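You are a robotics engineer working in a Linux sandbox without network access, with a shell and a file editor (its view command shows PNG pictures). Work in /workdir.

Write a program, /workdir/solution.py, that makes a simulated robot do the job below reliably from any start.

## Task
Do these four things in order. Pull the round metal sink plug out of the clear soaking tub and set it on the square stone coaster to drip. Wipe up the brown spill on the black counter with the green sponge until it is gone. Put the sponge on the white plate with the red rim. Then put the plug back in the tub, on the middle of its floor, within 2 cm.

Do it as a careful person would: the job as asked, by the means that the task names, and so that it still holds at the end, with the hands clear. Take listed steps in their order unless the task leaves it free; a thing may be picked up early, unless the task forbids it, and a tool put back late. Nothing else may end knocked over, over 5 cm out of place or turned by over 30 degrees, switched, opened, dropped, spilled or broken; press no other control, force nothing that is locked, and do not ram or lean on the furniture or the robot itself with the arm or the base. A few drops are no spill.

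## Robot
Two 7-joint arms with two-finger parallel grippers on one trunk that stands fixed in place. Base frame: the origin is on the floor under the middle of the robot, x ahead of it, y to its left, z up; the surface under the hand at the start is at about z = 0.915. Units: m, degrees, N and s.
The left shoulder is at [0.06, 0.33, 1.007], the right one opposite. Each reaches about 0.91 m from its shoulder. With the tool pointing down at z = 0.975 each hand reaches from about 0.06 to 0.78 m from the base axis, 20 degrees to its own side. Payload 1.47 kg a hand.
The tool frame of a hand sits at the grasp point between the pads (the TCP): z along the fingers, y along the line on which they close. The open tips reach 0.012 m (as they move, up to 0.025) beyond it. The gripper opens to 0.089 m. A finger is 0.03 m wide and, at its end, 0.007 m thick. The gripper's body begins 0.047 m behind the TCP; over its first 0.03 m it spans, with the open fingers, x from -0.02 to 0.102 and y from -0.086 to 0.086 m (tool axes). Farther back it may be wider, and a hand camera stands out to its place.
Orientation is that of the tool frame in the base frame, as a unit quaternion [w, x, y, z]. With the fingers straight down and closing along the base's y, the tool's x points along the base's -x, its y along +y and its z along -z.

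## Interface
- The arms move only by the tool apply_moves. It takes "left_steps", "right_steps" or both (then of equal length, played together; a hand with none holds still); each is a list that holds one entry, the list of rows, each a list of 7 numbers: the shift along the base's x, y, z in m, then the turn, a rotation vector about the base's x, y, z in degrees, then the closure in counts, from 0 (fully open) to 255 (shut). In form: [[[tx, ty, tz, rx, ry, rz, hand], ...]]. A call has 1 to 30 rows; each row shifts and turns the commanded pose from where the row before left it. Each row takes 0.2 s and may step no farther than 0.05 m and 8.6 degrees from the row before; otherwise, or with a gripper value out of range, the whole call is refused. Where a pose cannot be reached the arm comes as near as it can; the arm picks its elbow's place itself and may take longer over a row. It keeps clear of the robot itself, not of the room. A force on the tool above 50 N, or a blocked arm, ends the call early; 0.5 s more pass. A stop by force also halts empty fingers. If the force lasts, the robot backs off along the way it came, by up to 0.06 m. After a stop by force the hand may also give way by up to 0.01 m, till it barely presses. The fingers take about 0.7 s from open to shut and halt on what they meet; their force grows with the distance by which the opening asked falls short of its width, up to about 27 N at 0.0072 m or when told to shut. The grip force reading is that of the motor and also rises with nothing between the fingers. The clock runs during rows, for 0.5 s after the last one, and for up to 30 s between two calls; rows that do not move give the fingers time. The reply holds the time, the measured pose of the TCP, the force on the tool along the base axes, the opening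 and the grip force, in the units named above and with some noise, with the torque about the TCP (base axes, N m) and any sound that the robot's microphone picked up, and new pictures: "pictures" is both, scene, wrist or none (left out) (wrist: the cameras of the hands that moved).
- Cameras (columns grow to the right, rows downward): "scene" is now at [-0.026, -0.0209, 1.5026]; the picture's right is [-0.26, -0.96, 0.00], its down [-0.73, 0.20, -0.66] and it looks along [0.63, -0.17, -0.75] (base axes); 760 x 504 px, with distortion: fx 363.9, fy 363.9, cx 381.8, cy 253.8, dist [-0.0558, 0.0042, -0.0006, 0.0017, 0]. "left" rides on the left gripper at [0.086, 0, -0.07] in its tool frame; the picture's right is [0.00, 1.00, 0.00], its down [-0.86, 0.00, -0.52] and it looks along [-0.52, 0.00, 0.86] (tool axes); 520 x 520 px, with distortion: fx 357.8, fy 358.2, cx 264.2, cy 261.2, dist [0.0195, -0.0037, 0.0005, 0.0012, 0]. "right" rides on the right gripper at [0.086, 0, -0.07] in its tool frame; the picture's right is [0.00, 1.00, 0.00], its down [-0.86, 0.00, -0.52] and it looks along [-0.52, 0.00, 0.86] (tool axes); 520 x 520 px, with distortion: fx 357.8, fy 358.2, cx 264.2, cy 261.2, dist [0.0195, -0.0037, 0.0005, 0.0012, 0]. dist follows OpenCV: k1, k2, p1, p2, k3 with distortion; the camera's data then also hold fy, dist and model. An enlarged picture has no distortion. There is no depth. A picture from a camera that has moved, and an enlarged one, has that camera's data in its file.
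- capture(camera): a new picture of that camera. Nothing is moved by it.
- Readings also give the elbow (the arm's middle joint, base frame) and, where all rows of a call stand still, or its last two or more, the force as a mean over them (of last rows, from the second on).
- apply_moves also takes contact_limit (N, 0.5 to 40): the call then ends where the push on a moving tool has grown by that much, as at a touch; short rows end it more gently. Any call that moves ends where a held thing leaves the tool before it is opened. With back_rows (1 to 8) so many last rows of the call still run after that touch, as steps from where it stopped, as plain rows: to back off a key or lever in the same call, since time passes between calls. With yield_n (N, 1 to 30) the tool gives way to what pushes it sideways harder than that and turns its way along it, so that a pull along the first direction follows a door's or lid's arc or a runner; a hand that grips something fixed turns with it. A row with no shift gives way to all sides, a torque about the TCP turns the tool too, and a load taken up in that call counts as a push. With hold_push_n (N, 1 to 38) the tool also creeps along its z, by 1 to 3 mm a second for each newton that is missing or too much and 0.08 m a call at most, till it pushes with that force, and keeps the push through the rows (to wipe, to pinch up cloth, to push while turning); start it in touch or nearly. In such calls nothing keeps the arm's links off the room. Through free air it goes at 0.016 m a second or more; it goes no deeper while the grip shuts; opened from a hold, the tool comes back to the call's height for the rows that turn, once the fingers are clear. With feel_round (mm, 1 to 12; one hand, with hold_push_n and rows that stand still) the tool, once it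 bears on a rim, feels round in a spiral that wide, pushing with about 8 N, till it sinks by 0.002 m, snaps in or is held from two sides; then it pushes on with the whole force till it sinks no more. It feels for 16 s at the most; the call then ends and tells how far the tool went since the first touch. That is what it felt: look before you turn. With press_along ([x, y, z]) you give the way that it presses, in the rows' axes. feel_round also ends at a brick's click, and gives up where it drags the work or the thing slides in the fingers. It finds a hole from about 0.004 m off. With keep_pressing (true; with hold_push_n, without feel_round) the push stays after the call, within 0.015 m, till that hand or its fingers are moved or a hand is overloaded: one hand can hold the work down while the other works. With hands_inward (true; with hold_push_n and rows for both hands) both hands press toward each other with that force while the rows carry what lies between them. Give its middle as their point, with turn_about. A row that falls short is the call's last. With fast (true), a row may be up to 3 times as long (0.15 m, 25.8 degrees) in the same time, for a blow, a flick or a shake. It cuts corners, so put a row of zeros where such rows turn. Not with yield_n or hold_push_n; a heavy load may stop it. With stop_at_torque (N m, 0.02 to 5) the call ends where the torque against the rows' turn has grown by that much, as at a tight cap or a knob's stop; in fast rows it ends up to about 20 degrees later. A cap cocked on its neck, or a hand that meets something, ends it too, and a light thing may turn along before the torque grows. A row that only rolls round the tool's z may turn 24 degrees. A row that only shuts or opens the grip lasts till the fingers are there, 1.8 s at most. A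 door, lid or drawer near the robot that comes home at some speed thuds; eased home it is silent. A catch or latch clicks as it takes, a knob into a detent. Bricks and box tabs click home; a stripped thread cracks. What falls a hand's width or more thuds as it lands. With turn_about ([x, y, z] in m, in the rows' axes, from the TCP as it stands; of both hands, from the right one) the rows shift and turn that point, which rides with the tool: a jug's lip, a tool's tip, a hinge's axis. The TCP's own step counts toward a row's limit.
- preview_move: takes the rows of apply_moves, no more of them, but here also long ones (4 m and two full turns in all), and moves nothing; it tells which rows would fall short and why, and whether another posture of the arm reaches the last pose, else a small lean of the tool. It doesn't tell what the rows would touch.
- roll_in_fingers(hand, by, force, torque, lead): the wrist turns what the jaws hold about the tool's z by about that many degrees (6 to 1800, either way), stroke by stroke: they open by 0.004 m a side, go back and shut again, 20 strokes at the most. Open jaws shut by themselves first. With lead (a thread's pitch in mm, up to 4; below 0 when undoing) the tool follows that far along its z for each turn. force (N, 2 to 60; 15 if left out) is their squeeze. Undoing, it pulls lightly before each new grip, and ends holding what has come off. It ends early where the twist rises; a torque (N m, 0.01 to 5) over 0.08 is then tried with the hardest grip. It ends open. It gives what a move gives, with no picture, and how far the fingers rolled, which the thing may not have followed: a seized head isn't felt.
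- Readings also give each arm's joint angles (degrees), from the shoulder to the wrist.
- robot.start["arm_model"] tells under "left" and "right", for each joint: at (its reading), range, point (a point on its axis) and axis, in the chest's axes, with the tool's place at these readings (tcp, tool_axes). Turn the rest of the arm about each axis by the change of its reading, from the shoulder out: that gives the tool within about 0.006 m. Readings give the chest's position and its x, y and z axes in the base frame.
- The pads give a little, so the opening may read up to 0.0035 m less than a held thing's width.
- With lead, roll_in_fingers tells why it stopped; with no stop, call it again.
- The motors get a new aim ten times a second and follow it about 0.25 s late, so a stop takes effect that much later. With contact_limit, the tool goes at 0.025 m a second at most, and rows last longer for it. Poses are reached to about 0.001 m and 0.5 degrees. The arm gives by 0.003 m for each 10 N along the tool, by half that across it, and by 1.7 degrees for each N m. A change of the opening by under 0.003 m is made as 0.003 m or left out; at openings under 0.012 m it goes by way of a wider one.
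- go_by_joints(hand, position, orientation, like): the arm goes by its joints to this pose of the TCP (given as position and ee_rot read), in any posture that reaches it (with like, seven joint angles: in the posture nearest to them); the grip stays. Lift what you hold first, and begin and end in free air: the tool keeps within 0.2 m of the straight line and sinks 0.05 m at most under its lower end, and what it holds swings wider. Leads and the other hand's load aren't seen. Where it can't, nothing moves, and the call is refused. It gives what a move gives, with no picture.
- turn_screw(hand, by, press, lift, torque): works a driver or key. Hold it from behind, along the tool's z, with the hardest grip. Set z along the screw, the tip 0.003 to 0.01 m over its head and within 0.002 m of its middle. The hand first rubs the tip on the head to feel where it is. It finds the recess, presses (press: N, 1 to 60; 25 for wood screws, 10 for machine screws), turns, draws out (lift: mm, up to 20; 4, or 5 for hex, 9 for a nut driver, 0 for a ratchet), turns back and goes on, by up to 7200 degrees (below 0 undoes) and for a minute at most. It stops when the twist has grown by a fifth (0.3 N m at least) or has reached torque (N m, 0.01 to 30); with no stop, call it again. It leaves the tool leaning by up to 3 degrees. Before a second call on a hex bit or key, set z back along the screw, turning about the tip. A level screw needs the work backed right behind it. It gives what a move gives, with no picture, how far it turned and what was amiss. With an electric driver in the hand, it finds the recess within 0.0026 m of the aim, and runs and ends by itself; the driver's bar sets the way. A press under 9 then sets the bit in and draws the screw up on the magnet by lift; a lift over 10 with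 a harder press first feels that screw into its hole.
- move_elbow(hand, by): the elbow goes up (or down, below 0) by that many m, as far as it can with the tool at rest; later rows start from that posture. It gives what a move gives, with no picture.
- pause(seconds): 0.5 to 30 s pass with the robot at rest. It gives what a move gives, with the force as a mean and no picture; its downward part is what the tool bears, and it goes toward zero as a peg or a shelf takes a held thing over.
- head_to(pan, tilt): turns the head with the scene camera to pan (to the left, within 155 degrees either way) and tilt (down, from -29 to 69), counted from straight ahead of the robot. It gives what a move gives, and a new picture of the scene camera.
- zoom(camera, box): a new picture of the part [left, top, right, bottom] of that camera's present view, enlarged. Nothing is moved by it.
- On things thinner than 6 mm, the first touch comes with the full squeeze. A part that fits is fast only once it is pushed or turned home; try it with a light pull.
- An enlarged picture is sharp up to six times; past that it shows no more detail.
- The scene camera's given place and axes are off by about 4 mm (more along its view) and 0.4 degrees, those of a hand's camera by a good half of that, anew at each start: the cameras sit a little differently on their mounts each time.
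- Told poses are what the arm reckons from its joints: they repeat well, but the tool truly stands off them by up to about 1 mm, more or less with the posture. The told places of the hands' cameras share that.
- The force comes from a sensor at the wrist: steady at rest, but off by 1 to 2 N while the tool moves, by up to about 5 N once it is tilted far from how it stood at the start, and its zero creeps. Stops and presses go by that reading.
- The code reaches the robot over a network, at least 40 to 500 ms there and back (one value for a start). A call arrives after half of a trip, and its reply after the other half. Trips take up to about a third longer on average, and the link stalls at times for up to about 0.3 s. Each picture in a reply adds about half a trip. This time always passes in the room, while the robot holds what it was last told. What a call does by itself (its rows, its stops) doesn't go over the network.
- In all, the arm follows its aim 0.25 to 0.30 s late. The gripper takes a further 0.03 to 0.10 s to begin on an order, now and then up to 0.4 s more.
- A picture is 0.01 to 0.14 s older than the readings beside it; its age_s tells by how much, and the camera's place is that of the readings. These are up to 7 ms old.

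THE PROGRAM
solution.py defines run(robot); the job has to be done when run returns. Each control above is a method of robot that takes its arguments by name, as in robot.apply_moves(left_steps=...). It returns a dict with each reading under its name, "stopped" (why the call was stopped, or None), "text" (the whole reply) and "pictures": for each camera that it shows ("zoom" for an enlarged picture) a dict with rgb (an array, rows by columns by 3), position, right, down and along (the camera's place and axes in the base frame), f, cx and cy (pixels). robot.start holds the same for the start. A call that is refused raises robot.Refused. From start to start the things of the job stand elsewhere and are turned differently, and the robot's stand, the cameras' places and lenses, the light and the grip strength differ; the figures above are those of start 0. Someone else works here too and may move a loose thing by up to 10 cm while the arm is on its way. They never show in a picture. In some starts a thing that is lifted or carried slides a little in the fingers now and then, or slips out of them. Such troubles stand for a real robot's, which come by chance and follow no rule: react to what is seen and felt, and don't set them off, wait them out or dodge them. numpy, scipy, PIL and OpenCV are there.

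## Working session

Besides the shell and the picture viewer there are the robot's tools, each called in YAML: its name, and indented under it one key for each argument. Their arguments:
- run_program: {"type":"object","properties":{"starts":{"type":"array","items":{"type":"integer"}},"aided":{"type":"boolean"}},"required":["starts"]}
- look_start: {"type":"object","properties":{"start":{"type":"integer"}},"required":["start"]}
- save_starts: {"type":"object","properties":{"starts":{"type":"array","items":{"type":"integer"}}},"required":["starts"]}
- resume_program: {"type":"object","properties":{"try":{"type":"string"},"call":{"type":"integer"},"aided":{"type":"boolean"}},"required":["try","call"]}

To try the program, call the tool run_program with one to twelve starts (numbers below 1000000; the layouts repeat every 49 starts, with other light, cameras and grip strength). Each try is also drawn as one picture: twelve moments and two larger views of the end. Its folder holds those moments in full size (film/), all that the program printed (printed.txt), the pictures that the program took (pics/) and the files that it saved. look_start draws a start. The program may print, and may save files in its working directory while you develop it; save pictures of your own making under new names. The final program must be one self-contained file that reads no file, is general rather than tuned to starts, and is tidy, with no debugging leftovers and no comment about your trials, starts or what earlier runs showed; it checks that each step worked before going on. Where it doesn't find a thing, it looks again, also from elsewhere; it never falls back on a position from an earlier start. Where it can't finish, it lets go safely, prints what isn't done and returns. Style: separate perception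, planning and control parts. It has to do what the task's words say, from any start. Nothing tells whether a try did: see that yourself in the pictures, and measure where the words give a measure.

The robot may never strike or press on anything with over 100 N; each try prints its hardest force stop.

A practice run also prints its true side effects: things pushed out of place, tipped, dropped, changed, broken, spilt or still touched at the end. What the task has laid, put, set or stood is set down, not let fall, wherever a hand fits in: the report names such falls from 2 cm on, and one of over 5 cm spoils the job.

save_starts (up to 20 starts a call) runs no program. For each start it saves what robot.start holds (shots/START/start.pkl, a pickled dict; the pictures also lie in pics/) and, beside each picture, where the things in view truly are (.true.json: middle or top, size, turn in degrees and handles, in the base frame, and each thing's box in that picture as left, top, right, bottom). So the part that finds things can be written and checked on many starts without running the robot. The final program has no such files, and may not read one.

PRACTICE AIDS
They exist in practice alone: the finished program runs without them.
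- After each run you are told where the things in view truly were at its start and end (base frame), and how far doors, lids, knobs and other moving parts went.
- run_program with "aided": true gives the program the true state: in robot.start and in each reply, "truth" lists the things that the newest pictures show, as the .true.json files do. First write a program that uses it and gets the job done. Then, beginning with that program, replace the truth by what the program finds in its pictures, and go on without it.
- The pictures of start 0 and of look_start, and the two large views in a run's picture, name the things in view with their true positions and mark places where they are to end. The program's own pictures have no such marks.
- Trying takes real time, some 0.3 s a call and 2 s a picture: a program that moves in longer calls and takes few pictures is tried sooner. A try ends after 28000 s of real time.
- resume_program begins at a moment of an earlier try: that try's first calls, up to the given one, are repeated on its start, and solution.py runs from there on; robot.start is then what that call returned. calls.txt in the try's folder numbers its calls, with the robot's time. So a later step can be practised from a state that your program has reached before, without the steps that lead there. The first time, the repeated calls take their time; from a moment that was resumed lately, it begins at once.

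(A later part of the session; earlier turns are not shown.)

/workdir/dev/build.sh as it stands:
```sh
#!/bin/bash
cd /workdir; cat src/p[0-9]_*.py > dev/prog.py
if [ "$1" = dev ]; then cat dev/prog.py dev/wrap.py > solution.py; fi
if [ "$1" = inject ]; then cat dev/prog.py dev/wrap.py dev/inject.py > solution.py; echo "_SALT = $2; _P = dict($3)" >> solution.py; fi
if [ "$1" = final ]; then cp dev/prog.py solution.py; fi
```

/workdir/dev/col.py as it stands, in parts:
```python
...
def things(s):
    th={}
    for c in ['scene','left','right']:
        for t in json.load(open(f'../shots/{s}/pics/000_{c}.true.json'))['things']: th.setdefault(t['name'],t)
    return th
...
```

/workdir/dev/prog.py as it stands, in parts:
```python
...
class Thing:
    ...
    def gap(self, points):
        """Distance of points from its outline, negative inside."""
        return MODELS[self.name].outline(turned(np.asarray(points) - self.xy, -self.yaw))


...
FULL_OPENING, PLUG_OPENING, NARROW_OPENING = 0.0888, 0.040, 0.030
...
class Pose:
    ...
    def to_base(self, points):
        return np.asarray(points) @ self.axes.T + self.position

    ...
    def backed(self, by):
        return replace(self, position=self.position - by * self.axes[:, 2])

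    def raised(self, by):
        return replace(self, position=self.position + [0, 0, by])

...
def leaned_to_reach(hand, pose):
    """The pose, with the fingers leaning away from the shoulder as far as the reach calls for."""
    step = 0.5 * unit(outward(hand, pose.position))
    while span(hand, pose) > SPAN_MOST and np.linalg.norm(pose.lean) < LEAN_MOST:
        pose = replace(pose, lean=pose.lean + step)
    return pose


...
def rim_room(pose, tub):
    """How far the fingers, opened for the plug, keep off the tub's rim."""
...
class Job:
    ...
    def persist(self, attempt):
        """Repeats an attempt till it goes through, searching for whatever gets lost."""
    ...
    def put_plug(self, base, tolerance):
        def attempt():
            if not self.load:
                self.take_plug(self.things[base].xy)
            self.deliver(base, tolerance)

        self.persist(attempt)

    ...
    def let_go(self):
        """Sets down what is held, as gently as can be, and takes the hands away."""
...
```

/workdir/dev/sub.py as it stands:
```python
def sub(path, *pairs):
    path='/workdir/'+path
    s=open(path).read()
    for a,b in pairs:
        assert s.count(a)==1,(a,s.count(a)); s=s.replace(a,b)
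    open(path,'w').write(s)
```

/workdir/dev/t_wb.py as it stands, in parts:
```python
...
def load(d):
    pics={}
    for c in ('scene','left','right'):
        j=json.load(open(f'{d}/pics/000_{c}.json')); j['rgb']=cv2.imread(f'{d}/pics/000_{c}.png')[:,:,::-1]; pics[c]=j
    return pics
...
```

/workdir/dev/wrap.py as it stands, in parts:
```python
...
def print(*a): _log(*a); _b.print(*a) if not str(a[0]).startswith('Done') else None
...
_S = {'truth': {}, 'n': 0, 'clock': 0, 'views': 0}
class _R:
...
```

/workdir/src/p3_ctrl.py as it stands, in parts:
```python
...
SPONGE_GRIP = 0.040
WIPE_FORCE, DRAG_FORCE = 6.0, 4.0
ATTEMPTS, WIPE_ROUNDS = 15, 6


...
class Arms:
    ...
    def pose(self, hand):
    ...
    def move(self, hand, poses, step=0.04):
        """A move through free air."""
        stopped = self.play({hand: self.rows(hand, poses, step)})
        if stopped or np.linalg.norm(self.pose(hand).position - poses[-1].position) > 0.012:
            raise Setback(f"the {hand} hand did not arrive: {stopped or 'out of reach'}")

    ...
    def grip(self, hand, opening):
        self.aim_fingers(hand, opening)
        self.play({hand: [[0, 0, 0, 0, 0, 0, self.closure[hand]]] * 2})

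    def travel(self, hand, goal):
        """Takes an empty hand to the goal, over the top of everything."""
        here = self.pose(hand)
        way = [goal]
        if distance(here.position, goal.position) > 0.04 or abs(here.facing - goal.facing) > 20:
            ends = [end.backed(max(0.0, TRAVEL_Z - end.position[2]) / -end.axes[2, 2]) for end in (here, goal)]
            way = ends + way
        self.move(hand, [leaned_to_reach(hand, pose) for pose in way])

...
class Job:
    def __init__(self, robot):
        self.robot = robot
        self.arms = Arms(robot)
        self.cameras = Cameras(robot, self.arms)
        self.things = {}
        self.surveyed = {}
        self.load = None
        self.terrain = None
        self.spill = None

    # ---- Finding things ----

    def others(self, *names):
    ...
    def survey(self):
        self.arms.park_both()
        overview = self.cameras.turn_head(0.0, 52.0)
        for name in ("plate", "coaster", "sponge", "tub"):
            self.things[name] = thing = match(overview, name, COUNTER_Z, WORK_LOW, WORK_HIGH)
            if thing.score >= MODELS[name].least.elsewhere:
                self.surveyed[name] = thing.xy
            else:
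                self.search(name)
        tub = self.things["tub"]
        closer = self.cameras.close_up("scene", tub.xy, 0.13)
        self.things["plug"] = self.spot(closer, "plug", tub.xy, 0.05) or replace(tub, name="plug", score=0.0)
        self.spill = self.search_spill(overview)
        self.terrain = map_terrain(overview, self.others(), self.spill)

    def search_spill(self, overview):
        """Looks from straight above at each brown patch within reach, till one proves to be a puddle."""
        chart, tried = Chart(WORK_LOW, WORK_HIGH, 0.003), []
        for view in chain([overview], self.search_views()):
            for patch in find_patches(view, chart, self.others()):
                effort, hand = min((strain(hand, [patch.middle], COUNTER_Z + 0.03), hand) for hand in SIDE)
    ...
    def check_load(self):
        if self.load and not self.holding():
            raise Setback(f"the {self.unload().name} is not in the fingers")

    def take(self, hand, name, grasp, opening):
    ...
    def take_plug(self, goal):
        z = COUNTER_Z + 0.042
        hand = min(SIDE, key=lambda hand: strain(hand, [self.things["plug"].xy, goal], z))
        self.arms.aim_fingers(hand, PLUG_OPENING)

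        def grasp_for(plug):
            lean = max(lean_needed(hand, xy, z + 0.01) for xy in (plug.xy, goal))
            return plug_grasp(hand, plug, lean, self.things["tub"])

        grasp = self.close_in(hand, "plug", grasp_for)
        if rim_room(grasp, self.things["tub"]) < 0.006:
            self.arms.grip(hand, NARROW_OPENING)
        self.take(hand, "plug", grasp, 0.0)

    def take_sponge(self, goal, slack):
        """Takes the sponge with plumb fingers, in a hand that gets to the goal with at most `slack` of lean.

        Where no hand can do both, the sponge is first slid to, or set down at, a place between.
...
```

View /workdir/dev/m1.png

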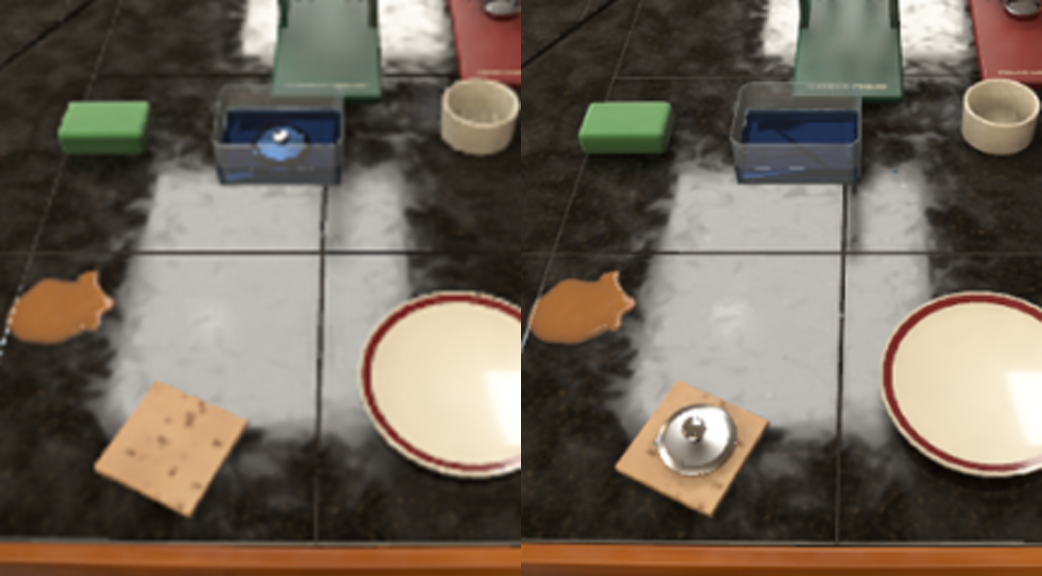

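```bash
cd /workdir; python3 -c "
import cv2,numpy as np,pickle
def L(p):
    d=pickle.load(open(p,'rb'));return cv2.imdecode(d['png'],1)
a=L('runs/020_start57/view001.pkl');b=L('runs/020_start57/view034.pkl');print(a.shape,b.shape)
h,w=a.shape[:2]
c=lambda im: cv2.resize(im[int(h*.25):int(h*.55),int(w*.40):int(w*.72)],None,fx=3,fy=3,interpolation=cv2.INTER_CUBIC)
top=np.hstack([c(a),c(b)])
v=[cv2.resize(L('runs/020_start57/view%03d.pkl'%k),(486,486)) for k in (24,30,32)]
bot=np.hstack(v); W=max(top.shape[1],bot.shape[1])
P=lambda m: np.pad(m,((0,0),(0,W-m.shape[1]),(0,0)))
cv2.imwrite('dev/m1.png',np.vstack([P(top),P(bot)]))
"
```

```text
(504, 760, 3) (504, 760, 3)
```

View /workdir/dev/m1.png

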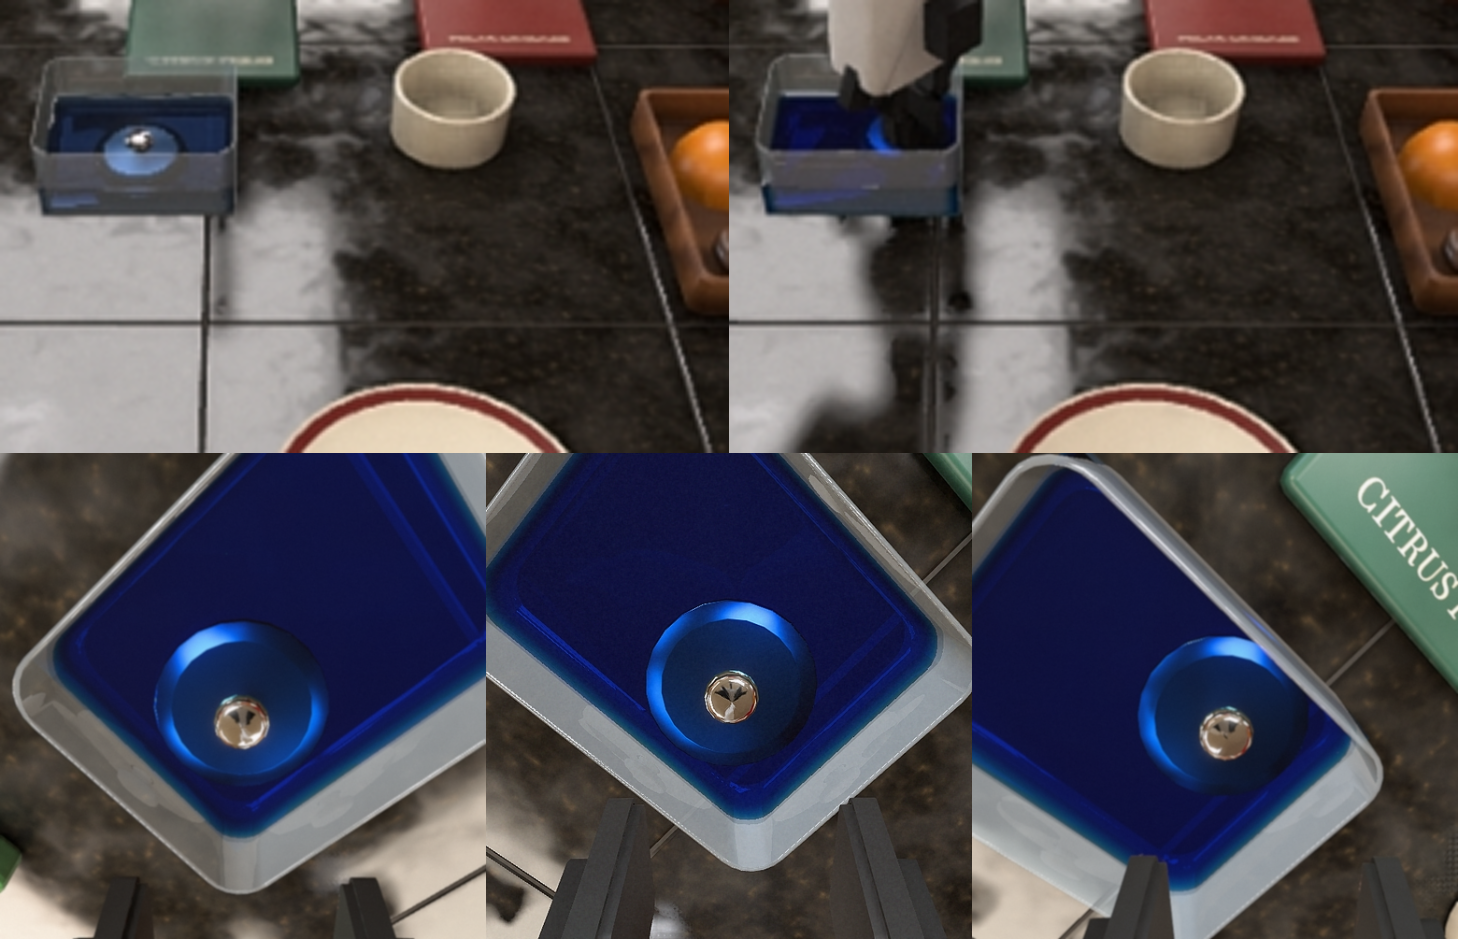

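```bash
cd /workdir; printf 'def run(robot):\n    pass\n' > solution.py; sed -n '1,3p;148,165p' runs/020_start57/calls.txt | cut -c1-150
```

```text
1 5.3 s apply_moves
2 6.7 s head_to
3 12.2 s zoom
148 335.3 s apply_moves
149 336.5 s apply_moves
150 336.6 s capture
151 339.0 s apply_moves
152 345.6 s apply_moves
153 346.4 s apply_moves
154 346.5 s zoom
155 348.1 s apply_moves
156 350.9 s apply_moves
157 352.1 s apply_moves
158 353.9 s apply_moves
159 354.0 s zoom
160 358.5 s apply_moves
```

resume_program:
  try: "020_start57"
  call: 119
  aided: true

```text
start 57: the program ran to its end; ended at 262 s after 0 calls; force stops 0; side effects: utility sink drain plug is still touched; picture: runs/021_start57/film.png
truly, at the start (base frame, m): plug middle [0.648, 0.07, 0.932], turned -90.0 degrees; travertine coaster middle [0.272, 0.144, 0.919], turned 155.0 degrees; green sponge middle [0.68, 0.28, 0.93]; side plate middle [0.333, -0.11, 0.925], turned -146.0 degrees; soak tub top [0.648, 0.07, 0.919], turned -90.0 degrees; pecan in its shell middle [0.545, -0.463, 0.931], turned -82.0 degrees; pecan in its shell middle [0.545, -0.495, 0.931], turned -94.0 degrees; pecan in its shell middle [0.545, -0.431, 0.931], turned -92.0 degrees; pecan in its shell middle [0.545, -0.527, 0.931], turned -94.0 degrees; pecan in its shell middle [0.545, -0.399, 0.931], turned -96.0 degrees; pecan in its shell middle [0.545, -0.559, 0.931], turned -82.0 degrees; pecan in its shell middle [0.545, -0.367, 0.931], turned -83.0 degrees; pecan in its shell middle [0.545, -0.335, 0.931], turned -90.0 degrees; wooden fruit tray middle [0.6, -0.45, 0.932], turned -90.0 degrees; orange half middle [0.635, -0.443, 0.939], turned -90.0 degrees; orange half middle [0.635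, -0.531, 0.939], turned -90.0 degrees
truly, at the end (base frame, m): plug middle [0.651, 0.08, 1.012], turned 91.0 degrees; travertine coaster middle [0.272, 0.144, 0.919], turned 155.0 degrees; green sponge middle [0.68, 0.28, 0.93]; side plate middle [0.333, -0.11, 0.925], turned -146.0 degrees; soak tub top [0.65, 0.073, 0.919], turned -90.0 degrees; soaking tub middle [0.65, 0.073, 0.945], turned -90.0 degrees; nut dish middle [0.688, -0.16, 0.938], turned -90.0 degrees; citrus press middle [0.878, 0.02, 1.035], turned -90.0 degrees; citrus press lever middle [0.949, 0.02, 1.257], turned to 0.0 degrees (shut 0.0, open 92.0); pecan cracker middle [0.892, -0.22, 0.954], turned -90.0 degrees; pecan cracker lever middle [0.953, -0.22, 1.089], turned to 0.0 degrees (shut 0.0, open 92.0); pecan in its shell middle [0.545, -0.335, 0.931], turned -90.0 degrees; orange half middle [0.635, -0.355, 0.939], turned -90.0 degrees
truly, parts that move: citrus press lever turns from 0 (shut) to 92 (open) degrees: 0 at the start, 0 to 0 on the way, 0 at the end; pecan cracker lever turns from 0 (shut) to 92 (open) degrees: 0 at the start, 0 to 0 on the way, 0 at the end
```

resume_program:
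  try: "020_start57"
  call: 151
  aided: true

```text
start 57: the program ran to its end; ended at 339 s after 0 calls; force stops 0; side effects: utility sink drain plug is still touched; picture: runs/022_start57/film.png
truly, at the start (base frame, m): plug middle [0.648, 0.07, 0.932], turned -90.0 degrees; travertine coaster middle [0.272, 0.144, 0.919], turned 155.0 degrees; green sponge middle [0.68, 0.28, 0.93]; side plate middle [0.333, -0.11, 0.925], turned -146.0 degrees; soak tub top [0.648, 0.07, 0.919], turned -90.0 degrees; pecan in its shell middle [0.545, -0.463, 0.931], turned -82.0 degrees; pecan in its shell middle [0.545, -0.495, 0.931], turned -94.0 degrees; pecan in its shell middle [0.545, -0.431, 0.931], turned -92.0 degrees; pecan in its shell middle [0.545, -0.527, 0.931], turned -94.0 degrees; pecan in its shell middle [0.545, -0.399, 0.931], turned -96.0 degrees; pecan in its shell middle [0.545, -0.559, 0.931], turned -82.0 degrees; pecan in its shell middle [0.545, -0.367, 0.931], turned -83.0 degrees; pecan in its shell middle [0.545, -0.335, 0.931], turned -90.0 degrees; wooden fruit tray middle [0.6, -0.45, 0.932], turned -90.0 degrees; orange half middle [0.635, -0.443, 0.939], turned -90.0 degrees; orange half middle [0.635, -0.531, 0.939], turned -90.0 degrees
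truly, at the end (base frame, m): plug middle [0.666, 0.045, 1.015], turned 116.0 degrees; travertine coaster middle [0.272, 0.144, 0.919], turned 155.0 degrees; green sponge middle [0.68, 0.28, 0.93]; side plate middle [0.333, -0.11, 0.925], turned -146.0 degrees; soak tub top [0.65, 0.073, 0.919], turned -91.0 degrees; soaking tub middle [0.65, 0.073, 0.945], turned -91.0 degrees; nut dish middle [0.688, -0.16, 0.938], turned -90.0 degrees; citrus press middle [0.878, 0.02, 1.035], turned -90.0 degrees; citrus press lever middle [0.949, 0.02, 1.257], turned to 0.0 degrees (shut 0.0, open 92.0); pecan cracker middle [0.892, -0.22, 0.954], turned -90.0 degrees; pecan cracker lever middle [0.953, -0.22, 1.089], turned to 0.0 degrees (shut 0.0, open 92.0); pecan in its shell middle [0.545, -0.335, 0.931], turned -90.0 degrees; orange half middle [0.635, -0.355, 0.939], turned -90.0 degrees; pecan in its shell middle [0.545, -0.367, 0.931], turned -83.0 degrees
truly, parts that move: citrus press lever turns from 0 (shut) to 92 (open) degrees: 0 at the start, 0 to 0 on the way, 0 at the end; pecan cracker lever turns from 0 (shut) to 92 (open) degrees: 0 at the start, 0 to 0 on the way, 0 at the end
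```

resume_program:
  try: "020_start57"
  call: 153
  aided: true

```text
start 57: the program ran to its end; ended at 346 s after 0 calls; force stops 0; side effects: utility sink drain plug is still touched; something was spilt; picture: runs/023_start57/film.png
truly, at the start (base frame, m): plug middle [0.648, 0.07, 0.932], turned -90.0 degrees; travertine coaster middle [0.272, 0.144, 0.919], turned 155.0 degrees; green sponge middle [0.68, 0.28, 0.93]; side plate middle [0.333, -0.11, 0.925], turned -146.0 degrees; soak tub top [0.648, 0.07, 0.919], turned -90.0 degrees; pecan in its shell middle [0.545, -0.463, 0.931], turned -82.0 degrees; pecan in its shell middle [0.545, -0.495, 0.931], turned -94.0 degrees; pecan in its shell middle [0.545, -0.431, 0.931], turned -92.0 degrees; pecan in its shell middle [0.545, -0.527, 0.931], turned -94.0 degrees; pecan in its shell middle [0.545, -0.399, 0.931], turned -96.0 degrees; pecan in its shell middle [0.545, -0.559, 0.931], turned -82.0 degrees; pecan in its shell middle [0.545, -0.367, 0.931], turned -83.0 degrees; pecan in its shell middle [0.545, -0.335, 0.931], turned -90.0 degrees; wooden fruit tray middle [0.6, -0.45, 0.932], turned -90.0 degrees; orange half middle [0.635, -0.443, 0.939], turned -90.0 degrees; orange half middle [0.635, -0.531, 0.939], turned -90.0 degrees
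truly, at the end (base frame, m): plug middle [0.268, 0.137, 0.962], turned 28.0 degrees; travertine coaster middle [0.272, 0.144, 0.919], turned 155.0 degrees; green sponge middle [0.68, 0.28, 0.93]; side plate middle [0.333, -0.11, 0.925], turned -146.0 degrees; soak tub top [0.65, 0.073, 0.919], turned -91.0 degrees; soaking tub middle [0.65, 0.073, 0.945], turned -91.0 degrees
truly, parts that move: citrus press lever turns from 0 (shut) to 92 (open) degrees: 0 at the start, 0 to 0 on the way, 0 at the end; pecan cracker lever turns from 0 (shut) to 92 (open) degrees: 0 at the start, 0 to 0 on the way, 0 at the end
```

resume_program:
  try: "020_start57"
  call: 158
  aided: true

```text
start 57: the program ran to its end; ended at 354 s after 0 calls; force stops 0; side effects: something was spilt; picture: runs/024_start57/film.png
truly, at the start (base frame, m): plug middle [0.648, 0.07, 0.932], turned -90.0 degrees; travertine coaster middle [0.272, 0.144, 0.919], turned 155.0 degrees; green sponge middle [0.68, 0.28, 0.93]; side plate middle [0.333, -0.11, 0.925], turned -146.0 degrees; soak tub top [0.648, 0.07, 0.919], turned -90.0 degrees; pecan in its shell middle [0.545, -0.463, 0.931], turned -82.0 degrees; pecan in its shell middle [0.545, -0.495, 0.931], turned -94.0 degrees; pecan in its shell middle [0.545, -0.431, 0.931], turned -92.0 degrees; pecan in its shell middle [0.545, -0.527, 0.931], turned -94.0 degrees; pecan in its shell middle [0.545, -0.399, 0.931], turned -96.0 degrees; pecan in its shell middle [0.545, -0.559, 0.931], turned -82.0 degrees; pecan in its shell middle [0.545, -0.367, 0.931], turned -83.0 degrees; pecan in its shell middle [0.545, -0.335, 0.931], turned -90.0 degrees; wooden fruit tray middle [0.6, -0.45, 0.932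], turned -90.0 degrees; orange half middle [0.635, -0.443, 0.939], turned -90.0 degrees; orange half middle [0.635, -0.531, 0.939], turned -90.0 degrees
truly, at the end (base frame, m): plug middle [0.274, 0.14, 0.937], turned 28.0 degrees; travertine coaster middle [0.272, 0.144, 0.919], turned 155.0 degrees; green sponge middle [0.68, 0.28, 0.93]; side plate middle [0.333, -0.11, 0.925], turned -146.0 degrees; soak tub top [0.65, 0.073, 0.919], turned -91.0 degrees; soaking tub middle [0.65, 0.073, 0.945], turned -91.0 degrees
truly, parts that move: citrus press lever turns from 0 (shut) to 92 (open) degrees: 0 at the start, 0 to 0 on the way, 0 at the end; pecan cracker lever turns from 0 (shut) to 92 (open) degrees: 0 at the start, 0 to 0 on the way, 0 at the end
```

```bash
cd /workdir; cat > solution.py <<'E'
def run(robot):
    for box in ([250,130,400,280],[250,250,400,400],[350,130,500,280],[350,250,500,400]):
        robot.zoom(camera='scene', box=box)
E
```

```text
(no output)
```

resume_program:
  try: "020_start57"
  call: 160
  aided: true

```text
start 57: the program ran to its end; ended at 359 s after 4 calls; force stops 0; side effects: something was spilt; picture: runs/025_start57/film.png
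truly, at the start (base frame, m): plug middle [0.648, 0.07, 0.932], turned -90.0 degrees; travertine coaster middle [0.272, 0.144, 0.919], turned 155.0 degrees; green sponge middle [0.68, 0.28, 0.93]; side plate middle [0.333, -0.11, 0.925], turned -146.0 degrees; soak tub top [0.648, 0.07, 0.919], turned -90.0 degrees; pecan in its shell middle [0.545, -0.463, 0.931], turned -82.0 degrees; pecan in its shell middle [0.545, -0.495, 0.931], turned -94.0 degrees; pecan in its shell middle [0.545, -0.431, 0.931], turned -92.0 degrees; pecan in its shell middle [0.545, -0.527, 0.931], turned -94.0 degrees; pecan in its shell middle [0.545, -0.399, 0.931], turned -96.0 degrees; pecan in its shell middle [0.545, -0.559, 0.931], turned -82.0 degrees; pecan in its shell middle [0.545, -0.367, 0.931], turned -83.0 degrees; pecan in its shell middle [0.545, -0.335, 0.931], turned -90.0 degrees; wooden fruit tray middle [0.6, -0.45, 0.932], turned -90.0 degrees; orange half middle [0.635, -0.443, 0.939], turned -90.0 degrees; orange half middle [0.635, -0.531, 0.939], turned -90.0 degrees
truly, at the end (base frame, m): plug middle [0.274, 0.14, 0.937], turned 28.0 degrees; travertine coaster middle [0.272, 0.144, 0.919], turned 155.0 degrees; green sponge middle [0.68, 0.28, 0.93]; side plate middle [0.333, -0.11, 0.925], turned -146.0 degrees; soak tub top [0.65, 0.073, 0.919], turned -91.0 degrees
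```

```bash
cd /workdir; ls runs/025_start57/pics; python3 -c "
import cv2,numpy as np,glob
f=sorted(glob.glob('runs/025_start57/pics/*zoom*.png'))[-4:]
v=[cv2.resize(cv2.imread(p),(600,600)) for p in f]
cv2.imwrite('dev/m1.png',np.vstack([np.hstack([v[0],v[2]]),np.hstack([v[1],v[3]])]))
"
```

```text
200_zoom.json
200_zoom.png
201_zoom.json
201_zoom.png
202_zoom.json
202_zoom.png
203_zoom.json
203_zoom.png
```

View /workdir/dev/m1.png

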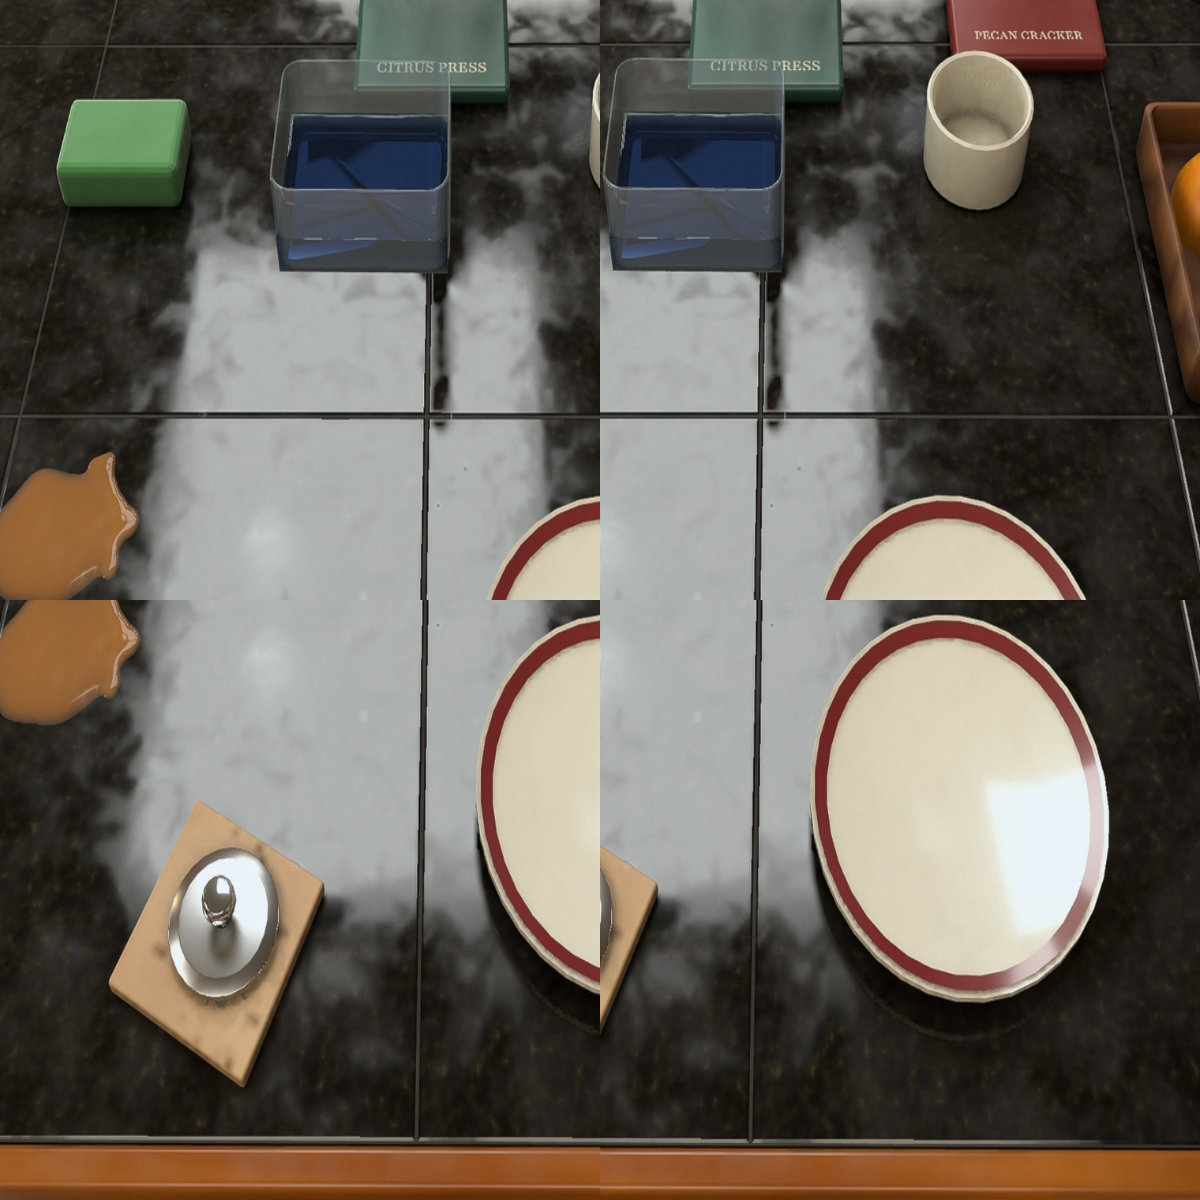

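```bash
cd /workdir; cat > dev/exp_drip.py <<'E'

def run(robot):
    job = Job(_R(robot)); job.persist(job.survey)
    for k in range(4):
        job.put_plug('coaster', 0.014); print('on coaster', k + 1, 'call', _S['n'])
        job.put_plug('tub', 0.012); job.let_go(); print('in tub, parked', k + 1, 'call', _S['n'])
    for box in ([250,130,400,280],[250,250,400,400],[350,130,500,280],[350,250,500,400]):
        robot.zoom(camera='scene', box=box)
E
dev/build.sh dev; cat dev/exp_drip.py >> solution.py
```

```text
(no output)
```

run_program:
  starts: [57]
  aided: true

```text
start 57: the program ran to its end; ended at 335 s after 165 calls; force stops 0; side effects: spilled 4 ml or g; something was spilt; picture: runs/026_start57/film.png
truly, at the start (base frame, m): plug middle [0.648, 0.07, 0.932], turned -90.0 degrees; travertine coaster middle [0.272, 0.144, 0.919], turned 155.0 degrees; green sponge middle [0.68, 0.28, 0.93]; side plate middle [0.333, -0.11, 0.925], turned -146.0 degrees; soak tub top [0.648, 0.07, 0.919], turned -90.0 degrees; pecan in its shell middle [0.545, -0.463, 0.931], turned -82.0 degrees; pecan in its shell middle [0.545, -0.495, 0.931], turned -94.0 degrees; pecan in its shell middle [0.545, -0.431, 0.931], turned -92.0 degrees; pecan in its shell middle [0.545, -0.527, 0.931], turned -94.0 degrees; pecan in its shell middle [0.545, -0.399, 0.931], turned -96.0 degrees; pecan in its shell middle [0.545, -0.559, 0.931], turned -82.0 degrees; pecan in its shell middle [0.545, -0.367, 0.931], turned -83.0 degrees; pecan in its shell middle [0.545, -0.335, 0.931], turned -90.0 degrees; wooden fruit tray middle [0.6, -0.45, 0.932], turned -90.0 degrees; orange half middle [0.635, -0.443, 0.939], turned -90.0 degrees; orange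 half middle [0.635, -0.531, 0.939], turned -90.0 degrees
truly, at the end (base frame, m): plug middle [0.647, 0.067, 0.932], turned -60.0 degrees; travertine coaster middle [0.272, 0.143, 0.919], turned 155.0 degrees; green sponge middle [0.68, 0.28, 0.93]; side plate middle [0.333, -0.11, 0.925], turned -146.0 degrees; soak tub top [0.648, 0.07, 0.919], turned -90.0 degrees
truly, parts that move: citrus press lever turns from 0 (shut) to 92 (open) degrees: 0 at the start, 0 to 0 on the way, 0 at the end; pecan cracker lever turns from 0 (shut) to 92 (open) degrees: 0 at the start, 0 to 0 on the way, 0 at the end
Trying again: the plug is not in the fingers.
on coaster 1 call 30
in tub, parked 1 call 47
on coaster 2 call 63
in tub, parked 2 call 80
Trying again: the plug is not in the fingers.
on coaster 3 call 111
in tub, parked 3 call 128
on coaster 4 call 144
in tub, parked 4 call 161
```

```bash
cd /workdir; printf 'def run(robot):\n    pass\n' > solution.py; sed -n 1,60p runs/026_start57/log.txt | grep -v "FIND\|SURVEY" | cut -c1-150
```

```text
  #1 t5 l n23  p[0.1992, 0.5807, 1.2291] F[0.0, 0.2, -0.1] w0.0887 ff0.1 q4 97 q7 -36 el[-0.08, 0.35, 1.27] 
  #4 t16 l n12  p[0.371, 0.2797, 1.0949] F[0.0, -0.2, 0.0] w0.0887 ff0.2 q4 145 q7 -3 el[-0.14, 0.34, 1.23] 
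  #6 t19 l n11  p[0.6396, 0.0676, 1.0633] F[-0.1, 0.0, 0.1] w0.0403 ff0.1 q4 45 q7 4 el[0.27, 0.25, 1.2] 
  #8 t23 l n2  p[0.6425, 0.0725, 1.0013] F[-0.2, 0.0, -0.2] w0.0403 ff0.1 q4 63 q7 5 el[0.26, 0.26, 1.21] 
  #10 t24 l n1  p[0.6403, 0.0726, 1.0036] F[-0.1, 0.1, -0.2] w0.0403 ff0.0 q4 63 q7 5 el[0.26, 0.27, 1.22] 
  #11 t28 l n18 {'contact_limit': 4.0} p[0.6405, 0.0724, 0.9535] F[0.0, 0.3, 0.2] w0.0403 ff0.0 q4 71 q7 5 el[0.26, 0.27, 1.22] 
  #12 t30 l n2  p[0.6405, 0.0724, 0.9536] F[0.0, 0.4, 0.5] w0.0203 ff28.5 q4 70 q7 5 el[0.26, 0.27, 1.22] 
  #14 t32 l n6  p[0.6402, 0.0726, 1.0073] F[-0.1, 0.5, 0.4] w0.0000 ff21.0 q4 61 q7 5 el[0.26, 0.26, 1.21] STOP stopped in row 5 (left hand): the held
Trying again: the plug is not in the fingers.
  #15 t33 l n2  p[0.6393, 0.0729, 1.0623] F[0.1, 0.1, 0.1] w0.0400 ff0.1 q4 46 q7 4 el[0.27, 0.25, 1.2] 
  #17 t37 l n2  p[0.6388, 0.071, 1.0027] F[-0.2, -0.2, -0.3] w0.0400 ff0.1 q4 64 q7 5 el[0.26, 0.26, 1.22] 
  #19 t38 l n1  p[0.6391, 0.0719, 1.0025] F[0.2, 0.4, -0.1] w0.0400 ff0.1 q4 63 q7 4 el[0.26, 0.26, 1.22] 
  #20 t42 l n17 {'contact_limit': 4.0} p[0.6393, 0.0722, 0.9536] F[0.1, -0.1, 0.1] w0.0400 ff0.0 q4 73 q7 5 el[0.26, 0.27, 1.22] 
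  #21 t43 l n2  p[0.6392, 0.0719, 0.9535] F[0.2, 0.0, -0.1] w0.0200 ff28.0 q4 73 q7 5 el[0.26, 0.27, 1.22] 
  #23 t46 l n6  p[0.6391, 0.0723, 1.0324] F[0.0, -0.2, -0.6] w0.0200 ff27.7 q4 58 q7 4 el[0.26, 0.26, 1.22] 
  #24 t51 l n22  p[0.2614, 0.1432, 0.9825] F[0.4, 0.1, -0.4] w0.0200 ff28.0 q4 149 q7 -12 el[-0.1, 0.37, 1.26] 
   truth plug [0.646, 0.068, 0.933] -> [0.267, 0.138, 0.962] tilt 1
  #26 t52 l n1  p[0.2697, 0.1451, 0.9832] F[0.4, -0.1, -0.5] w0.0200 ff28.0 q4 148 q7 -13 el[-0.09, 0.37, 1.26] 
  #27 t55 l n13 {'contact_limit': 3.0} p[0.2694, 0.1454, 0.9579] F[-0.1, 0.3, 0.4] w0.0200 ff28.1 q4 152 q7 -13 el[-0.09, 0.37, 1.26] touch
  #28 t56 l n2  p[0.2694, 0.1454, 0.9579] F[0.2, 0.2, 0.0] w0.0396 ff0.1 q4 152 q7 -13 el[-0.09, 0.37, 1.26] 
  #29 t58 l n6  p[0.268, 0.1459, 1.068] F[0.1, 0.2, 0.0] w0.0396 ff0.0 q4 135 q7 -12 el[-0.09, 0.37, 1.26] 
   truth plug [0.267, 0.138, 0.962] -> [0.275, 0.14, 0.937] tilt 0
on coaster 1 call 30
  #31 t60 l n1  p[0.2699, 0.1426, 1.0681] F[0.0, 0.0, -0.2] w0.0396 ff0.1 q4 134 q7 -11 el[-0.09, 0.37, 1.26] 
  #33 t63 l n2  p[0.27, 0.1431, 1.0069] F[0.0, 0.2, 0.0] w0.0396 ff0.0 q4 144 q7 -12 el[-0.09, 0.37, 1.26] 
  #35 t64 l n1  p[0.2698, 0.1429, 1.008] F[-0.1, -0.1, -0.3] w0.0396 ff0.1 q4 144 q7 -11 el[-0.09, 0.37, 1.26] 
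  #36 t68 l n17 {'contact_limit': 4.0} p[0.2693, 0.1421, 0.9561] F[-0.2, 0.1, -0.1] w0.0396 ff0.0 q4 151 q7 -12 el[-0.09, 0.37, 1.26] 
  #37 t69 l n2  p[0.2693, 0.1422, 0.9563] F[-0.3, 0.4, 0.1] w0.0200 ff28.2 q4 151 q7 -12 el[-0.09, 0.37, 1.26] 
  #39 t72 l n2  p[0.2691, 0.1426, 0.9802] F[0.2, 0.0, -0.5] w0.0200 ff28.2 q4 148 q7 -12 el[-0.09, 0.37, 1.26] 
  #40 t77 l n22  p[0.6427, 0.07, 1.031] F[-0.2, -0.1, -0.6] w0.0200 ff28.1 q4 54 q7 4 el[0.27, 0.26, 1.21] 
   truth plug [0.273, 0.138, 0.938] -> [0.647, 0.067, 1.012] tilt 0
  #42 t80 l n1  p[0.6425, 0.0704, 1.0314] F[0.0, 0.1, -0.4] w0.0200 ff27.9 q4 54 q7 4 el[0.27, 0.26, 1.21] 
  #43 t86 l n30 {'contact_limit': 3.0} p[0.6427, 0.0708, 0.9514] F[-0.1, 0.2, 0.6] w0.0200 ff27.9 q4 70 q7 5 el[0.26, 0.26, 1.21] touch
  #44 t88 l n2  p[0.6427, 0.0708, 0.9514] F[0.1, 0.2, 0.2] w0.0396 ff0.1 q4 70 q7 5 el[0.26, 0.26, 1.21] 
  #45 t90 l n6  p[0.643, 0.0711, 1.0605] F[0.0, 0.2, 0.2] w0.0396 ff0.0 q4 46 q7 4 el[0.27, 0.25, 1.2] 
```

resume_program:
  try: "026_start57"
  call: 47
  aided: true

```text
start 57: the program ran to its end; ended at 98 s after 0 calls; force stops 0; side effects: none; picture: runs/027_start57/film.png
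truly, at the start (base frame, m): plug middle [0.648, 0.07, 0.932], turned -90.0 degrees; travertine coaster middle [0.272, 0.144, 0.919], turned 155.0 degrees; green sponge middle [0.68, 0.28, 0.93]; side plate middle [0.333, -0.11, 0.925], turned -146.0 degrees; soak tub top [0.648, 0.07, 0.919], turned -90.0 degrees; pecan in its shell middle [0.545, -0.463, 0.931], turned -82.0 degrees; pecan in its shell middle [0.545, -0.495, 0.931], turned -94.0 degrees; pecan in its shell middle [0.545, -0.431, 0.931], turned -92.0 degrees; pecan in its shell middle [0.545, -0.527, 0.931], turned -94.0 degrees; pecan in its shell middle [0.545, -0.399, 0.931], turned -96.0 degrees; pecan in its shell middle [0.545, -0.559, 0.931], turned -82.0 degrees; pecan in its shell middle [0.545, -0.367, 0.931], turned -83.0 degrees; pecan in its shell middle [0.545, -0.335, 0.931], turned -90.0 degrees; wooden fruit tray middle [0.6, -0.45, 0.932], turned -90.0 degrees; orange half middle [0.635, -0.443, 0.939], turned -90.0 degrees; orange half middle [0.635, -0.531, 0.939], turned -90.0 degrees
truly, at the end (base frame, m): plug middle [0.648, 0.067, 0.932], turned -98.0 degrees; travertine coaster middle [0.272, 0.144, 0.919], turned 155.0 degrees; green sponge middle [0.68, 0.28, 0.93]; side plate middle [0.333, -0.11, 0.925], turned -146.0 degrees; soak tub top [0.648, 0.07, 0.919], turned -90.0 degrees
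truly, parts that move: citrus press lever turns from 0 (shut) to 92 (open) degrees: 0 at the start, 0 to 0 on the way, 0 at the end; pecan cracker lever turns from 0 (shut) to 92 (open) degrees: 0 at the start, 0 to 0 on the way, 0 at the end
```

resume_program:
  try: "026_start57"
  call: 63
  aided: true

```text
start 57: the program ran to its end; ended at 130 s after 0 calls; force stops 0; side effects: something was spilt; picture: runs/028_start57/film.png
truly, at the start (base frame, m): plug middle [0.648, 0.07, 0.932], turned -90.0 degrees; travertine coaster middle [0.272, 0.144, 0.919], turned 155.0 degrees; green sponge middle [0.68, 0.28, 0.93]; side plate middle [0.333, -0.11, 0.925], turned -146.0 degrees; soak tub top [0.648, 0.07, 0.919], turned -90.0 degrees; pecan in its shell middle [0.545, -0.463, 0.931], turned -82.0 degrees; pecan in its shell middle [0.545, -0.495, 0.931], turned -94.0 degrees; pecan in its shell middle [0.545, -0.431, 0.931], turned -92.0 degrees; pecan in its shell middle [0.545, -0.527, 0.931], turned -94.0 degrees; pecan in its shell middle [0.545, -0.399, 0.931], turned -96.0 degrees; pecan in its shell middle [0.545, -0.559, 0.931], turned -82.0 degrees; pecan in its shell middle [0.545, -0.367, 0.931], turned -83.0 degrees; pecan in its shell middle [0.545, -0.335, 0.931], turned -90.0 degrees; wooden fruit tray middle [0.6, -0.45, 0.932], turned -90.0 degrees; orange half middle [0.635, -0.443, 0.939], turned -90.0 degrees; orange half middle [0.635, -0.531, 0.939], turned -90.0 degrees
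truly, at the end (base frame, m): plug middle [0.276, 0.141, 0.937], turned -114.0 degrees; travertine coaster middle [0.272, 0.143, 0.919], turned 155.0 degrees; green sponge middle [0.68, 0.28, 0.93]; side plate middle [0.333, -0.11, 0.925], turned -146.0 degrees; soak tub top [0.648, 0.07, 0.919], turned -90.0 degrees; soaking tub middle [0.648, 0.07, 0.945], turned -90.0 degrees
truly, parts that move: citrus press lever turns from 0 (shut) to 92 (open) degrees: 0 at the start, 0 to 0 on the way, 0 at the end; pecan cracker lever turns from 0 (shut) to 92 (open) degrees: 0 at the start, 0 to 0 on the way, 0 at the end
```

```bash
cd /workdir; cp -r src src_bak4; cd dev; python3 - <<'E'
from sub import sub
sub('src/p3_ctrl.py',
("WIPE_FORCE, DRAG_FORCE = 6.0, 4.0\n", "WIPE_FORCE, DRAG_FORCE = 6.0, 4.0\nDRAIN_TIME = 6.0\n"),
("""    def travel(self, hand, goal):""",
"""    def rest(self, seconds):
        self.readings = self.robot.pause(seconds=seconds)

    def travel(self, hand, goal):"""),
("""        self.take(hand, "plug", grasp, 0.0)
""", """        soaking = self.things["tub"].gap(self.things["plug"].xy) < 0
        self.take(hand, "plug", grasp, 0.0)
        if soaking:
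            self.drain()

    def drain(self):
        \"\"\"Holds the plug just over the water, so that it does not leave a trail on the counter.\"\"\"
        hand = self.load.hand
        try:
            self.arms.move(hand, [leaned_to_reach(hand, self.arms.pose(hand).raised(0.04))], 0.01)
            self.arms.rest(DRAIN_TIME)
        finally:
            self.check_load()
"""))
E
cd ..; sed -i 's/range(4)/range(6)/' dev/exp_drip.py; dev/build.sh dev; cat dev/exp_drip.py >> solution.py
```

```text
(no output)
```

run_program:
  starts: [57]
  aided: true

```text
start 57: the program ran to its end; ended at 483 s after 219 calls; force stops 0; side effects: none; picture: runs/029_start57/film.png
truly, at the start (base frame, m): plug middle [0.648, 0.07, 0.932], turned -90.0 degrees; travertine coaster middle [0.272, 0.144, 0.919], turned 155.0 degrees; green sponge middle [0.68, 0.28, 0.93]; side plate middle [0.333, -0.11, 0.925], turned -146.0 degrees; soak tub top [0.648, 0.07, 0.919], turned -90.0 degrees; pecan in its shell middle [0.545, -0.463, 0.931], turned -82.0 degrees; pecan in its shell middle [0.545, -0.495, 0.931], turned -94.0 degrees; pecan in its shell middle [0.545, -0.431, 0.931], turned -92.0 degrees; pecan in its shell middle [0.545, -0.527, 0.931], turned -94.0 degrees; pecan in its shell middle [0.545, -0.399, 0.931], turned -96.0 degrees; pecan in its shell middle [0.545, -0.559, 0.931], turned -82.0 degrees; pecan in its shell middle [0.545, -0.367, 0.931], turned -83.0 degrees; pecan in its shell middle [0.545, -0.335, 0.931], turned -90.0 degrees; wooden fruit tray middle [0.6, -0.45, 0.932], turned -90.0 degrees; orange half middle [0.635, -0.443, 0.939], turned -90.0 degrees; orange half middle [0.635, -0.531, 0.939], turned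 -90.0 degrees
truly, at the end (base frame, m): plug middle [0.648, 0.066, 0.932], turned -96.0 degrees; travertine coaster middle [0.271, 0.142, 0.919], turned 155.0 degrees; green sponge middle [0.68, 0.28, 0.93]; side plate middle [0.333, -0.11, 0.925], turned -146.0 degrees; soak tub top [0.648, 0.07, 0.919], turned -90.0 degrees
truly, parts that move: citrus press lever turns from 0 (shut) to 92 (open) degrees: 0 at the start, 0 to 0 on the way, 0 at the end; pecan cracker lever turns from 0 (shut) to 92 (open) degrees: 0 at the start, 0 to 0 on the way, 0 at the end
on coaster 1 call 23
in tub, parked 1 call 40
on coaster 2 call 58
in tub, parked 2 call 75
on coaster 3 call 93
in tub, parked 3 call 110
on coaster 4 call 128
in tub, parked 4 call 145
on coaster 5 call 163
in tub, parked 5 call 180
on coaster 6 call 198
in tub, parked 6 call 215
```

```bash
cd /workdir/dev; python3 - <<'E'
from sub import sub
sub('src/p3_ctrl.py',
("DRAIN_TIME = 6.0\n", "DRAIN_TIME = 6.0\nNUDGES = (0.0, 0.004, -0.004)   # narrow fingers may land on the knob; further attempts aim to either side\n"),
("""        self.spill = None

""", """        self.spill = None
        self.narrow_attempts = 0

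"""),
("""        if rim_room(grasp, self.things["tub"]) < 0.006:
            self.arms.grip(hand, NARROW_OPENING)
        soaking = self.things["tub"].gap(self.things["plug"].xy) < 0
        self.take(hand, "plug", grasp, 0.0)
        if soaking:
            self.drain()
""", """        tub = self.things["tub"]
        if rim_room(grasp, tub) < 0.006:
            grasp = replace(grasp, position=grasp.to_base([0, NUDGES[self.narrow_attempts % len(NUDGES)], 0]))
            self.narrow_attempts += 1
            self.arms.move(hand, [grasp.backed(0.05)])
            self.arms.grip(hand, NARROW_OPENING)
        self.take(hand, "plug", grasp, 0.0)
        self.narrow_attempts = 0
        if tub.gap(grasp.position[:2]) < 0 < tub.gap(goal):
            self.drain()
"""))
E
cd ..; grep -n "self.spill = None" -A3 src/p3_ctrl.py; dev/build.sh dev; python3 dev/lint.py; cat dev/exp_wall.py >> solution.py
```

```text
212:        self.spill = None
213-        self.narrow_attempts = 0
214-
215-    # ---- Finding things ----
undefined {}
unused ['run']
odd attrs []
long [] 1475 lines
```

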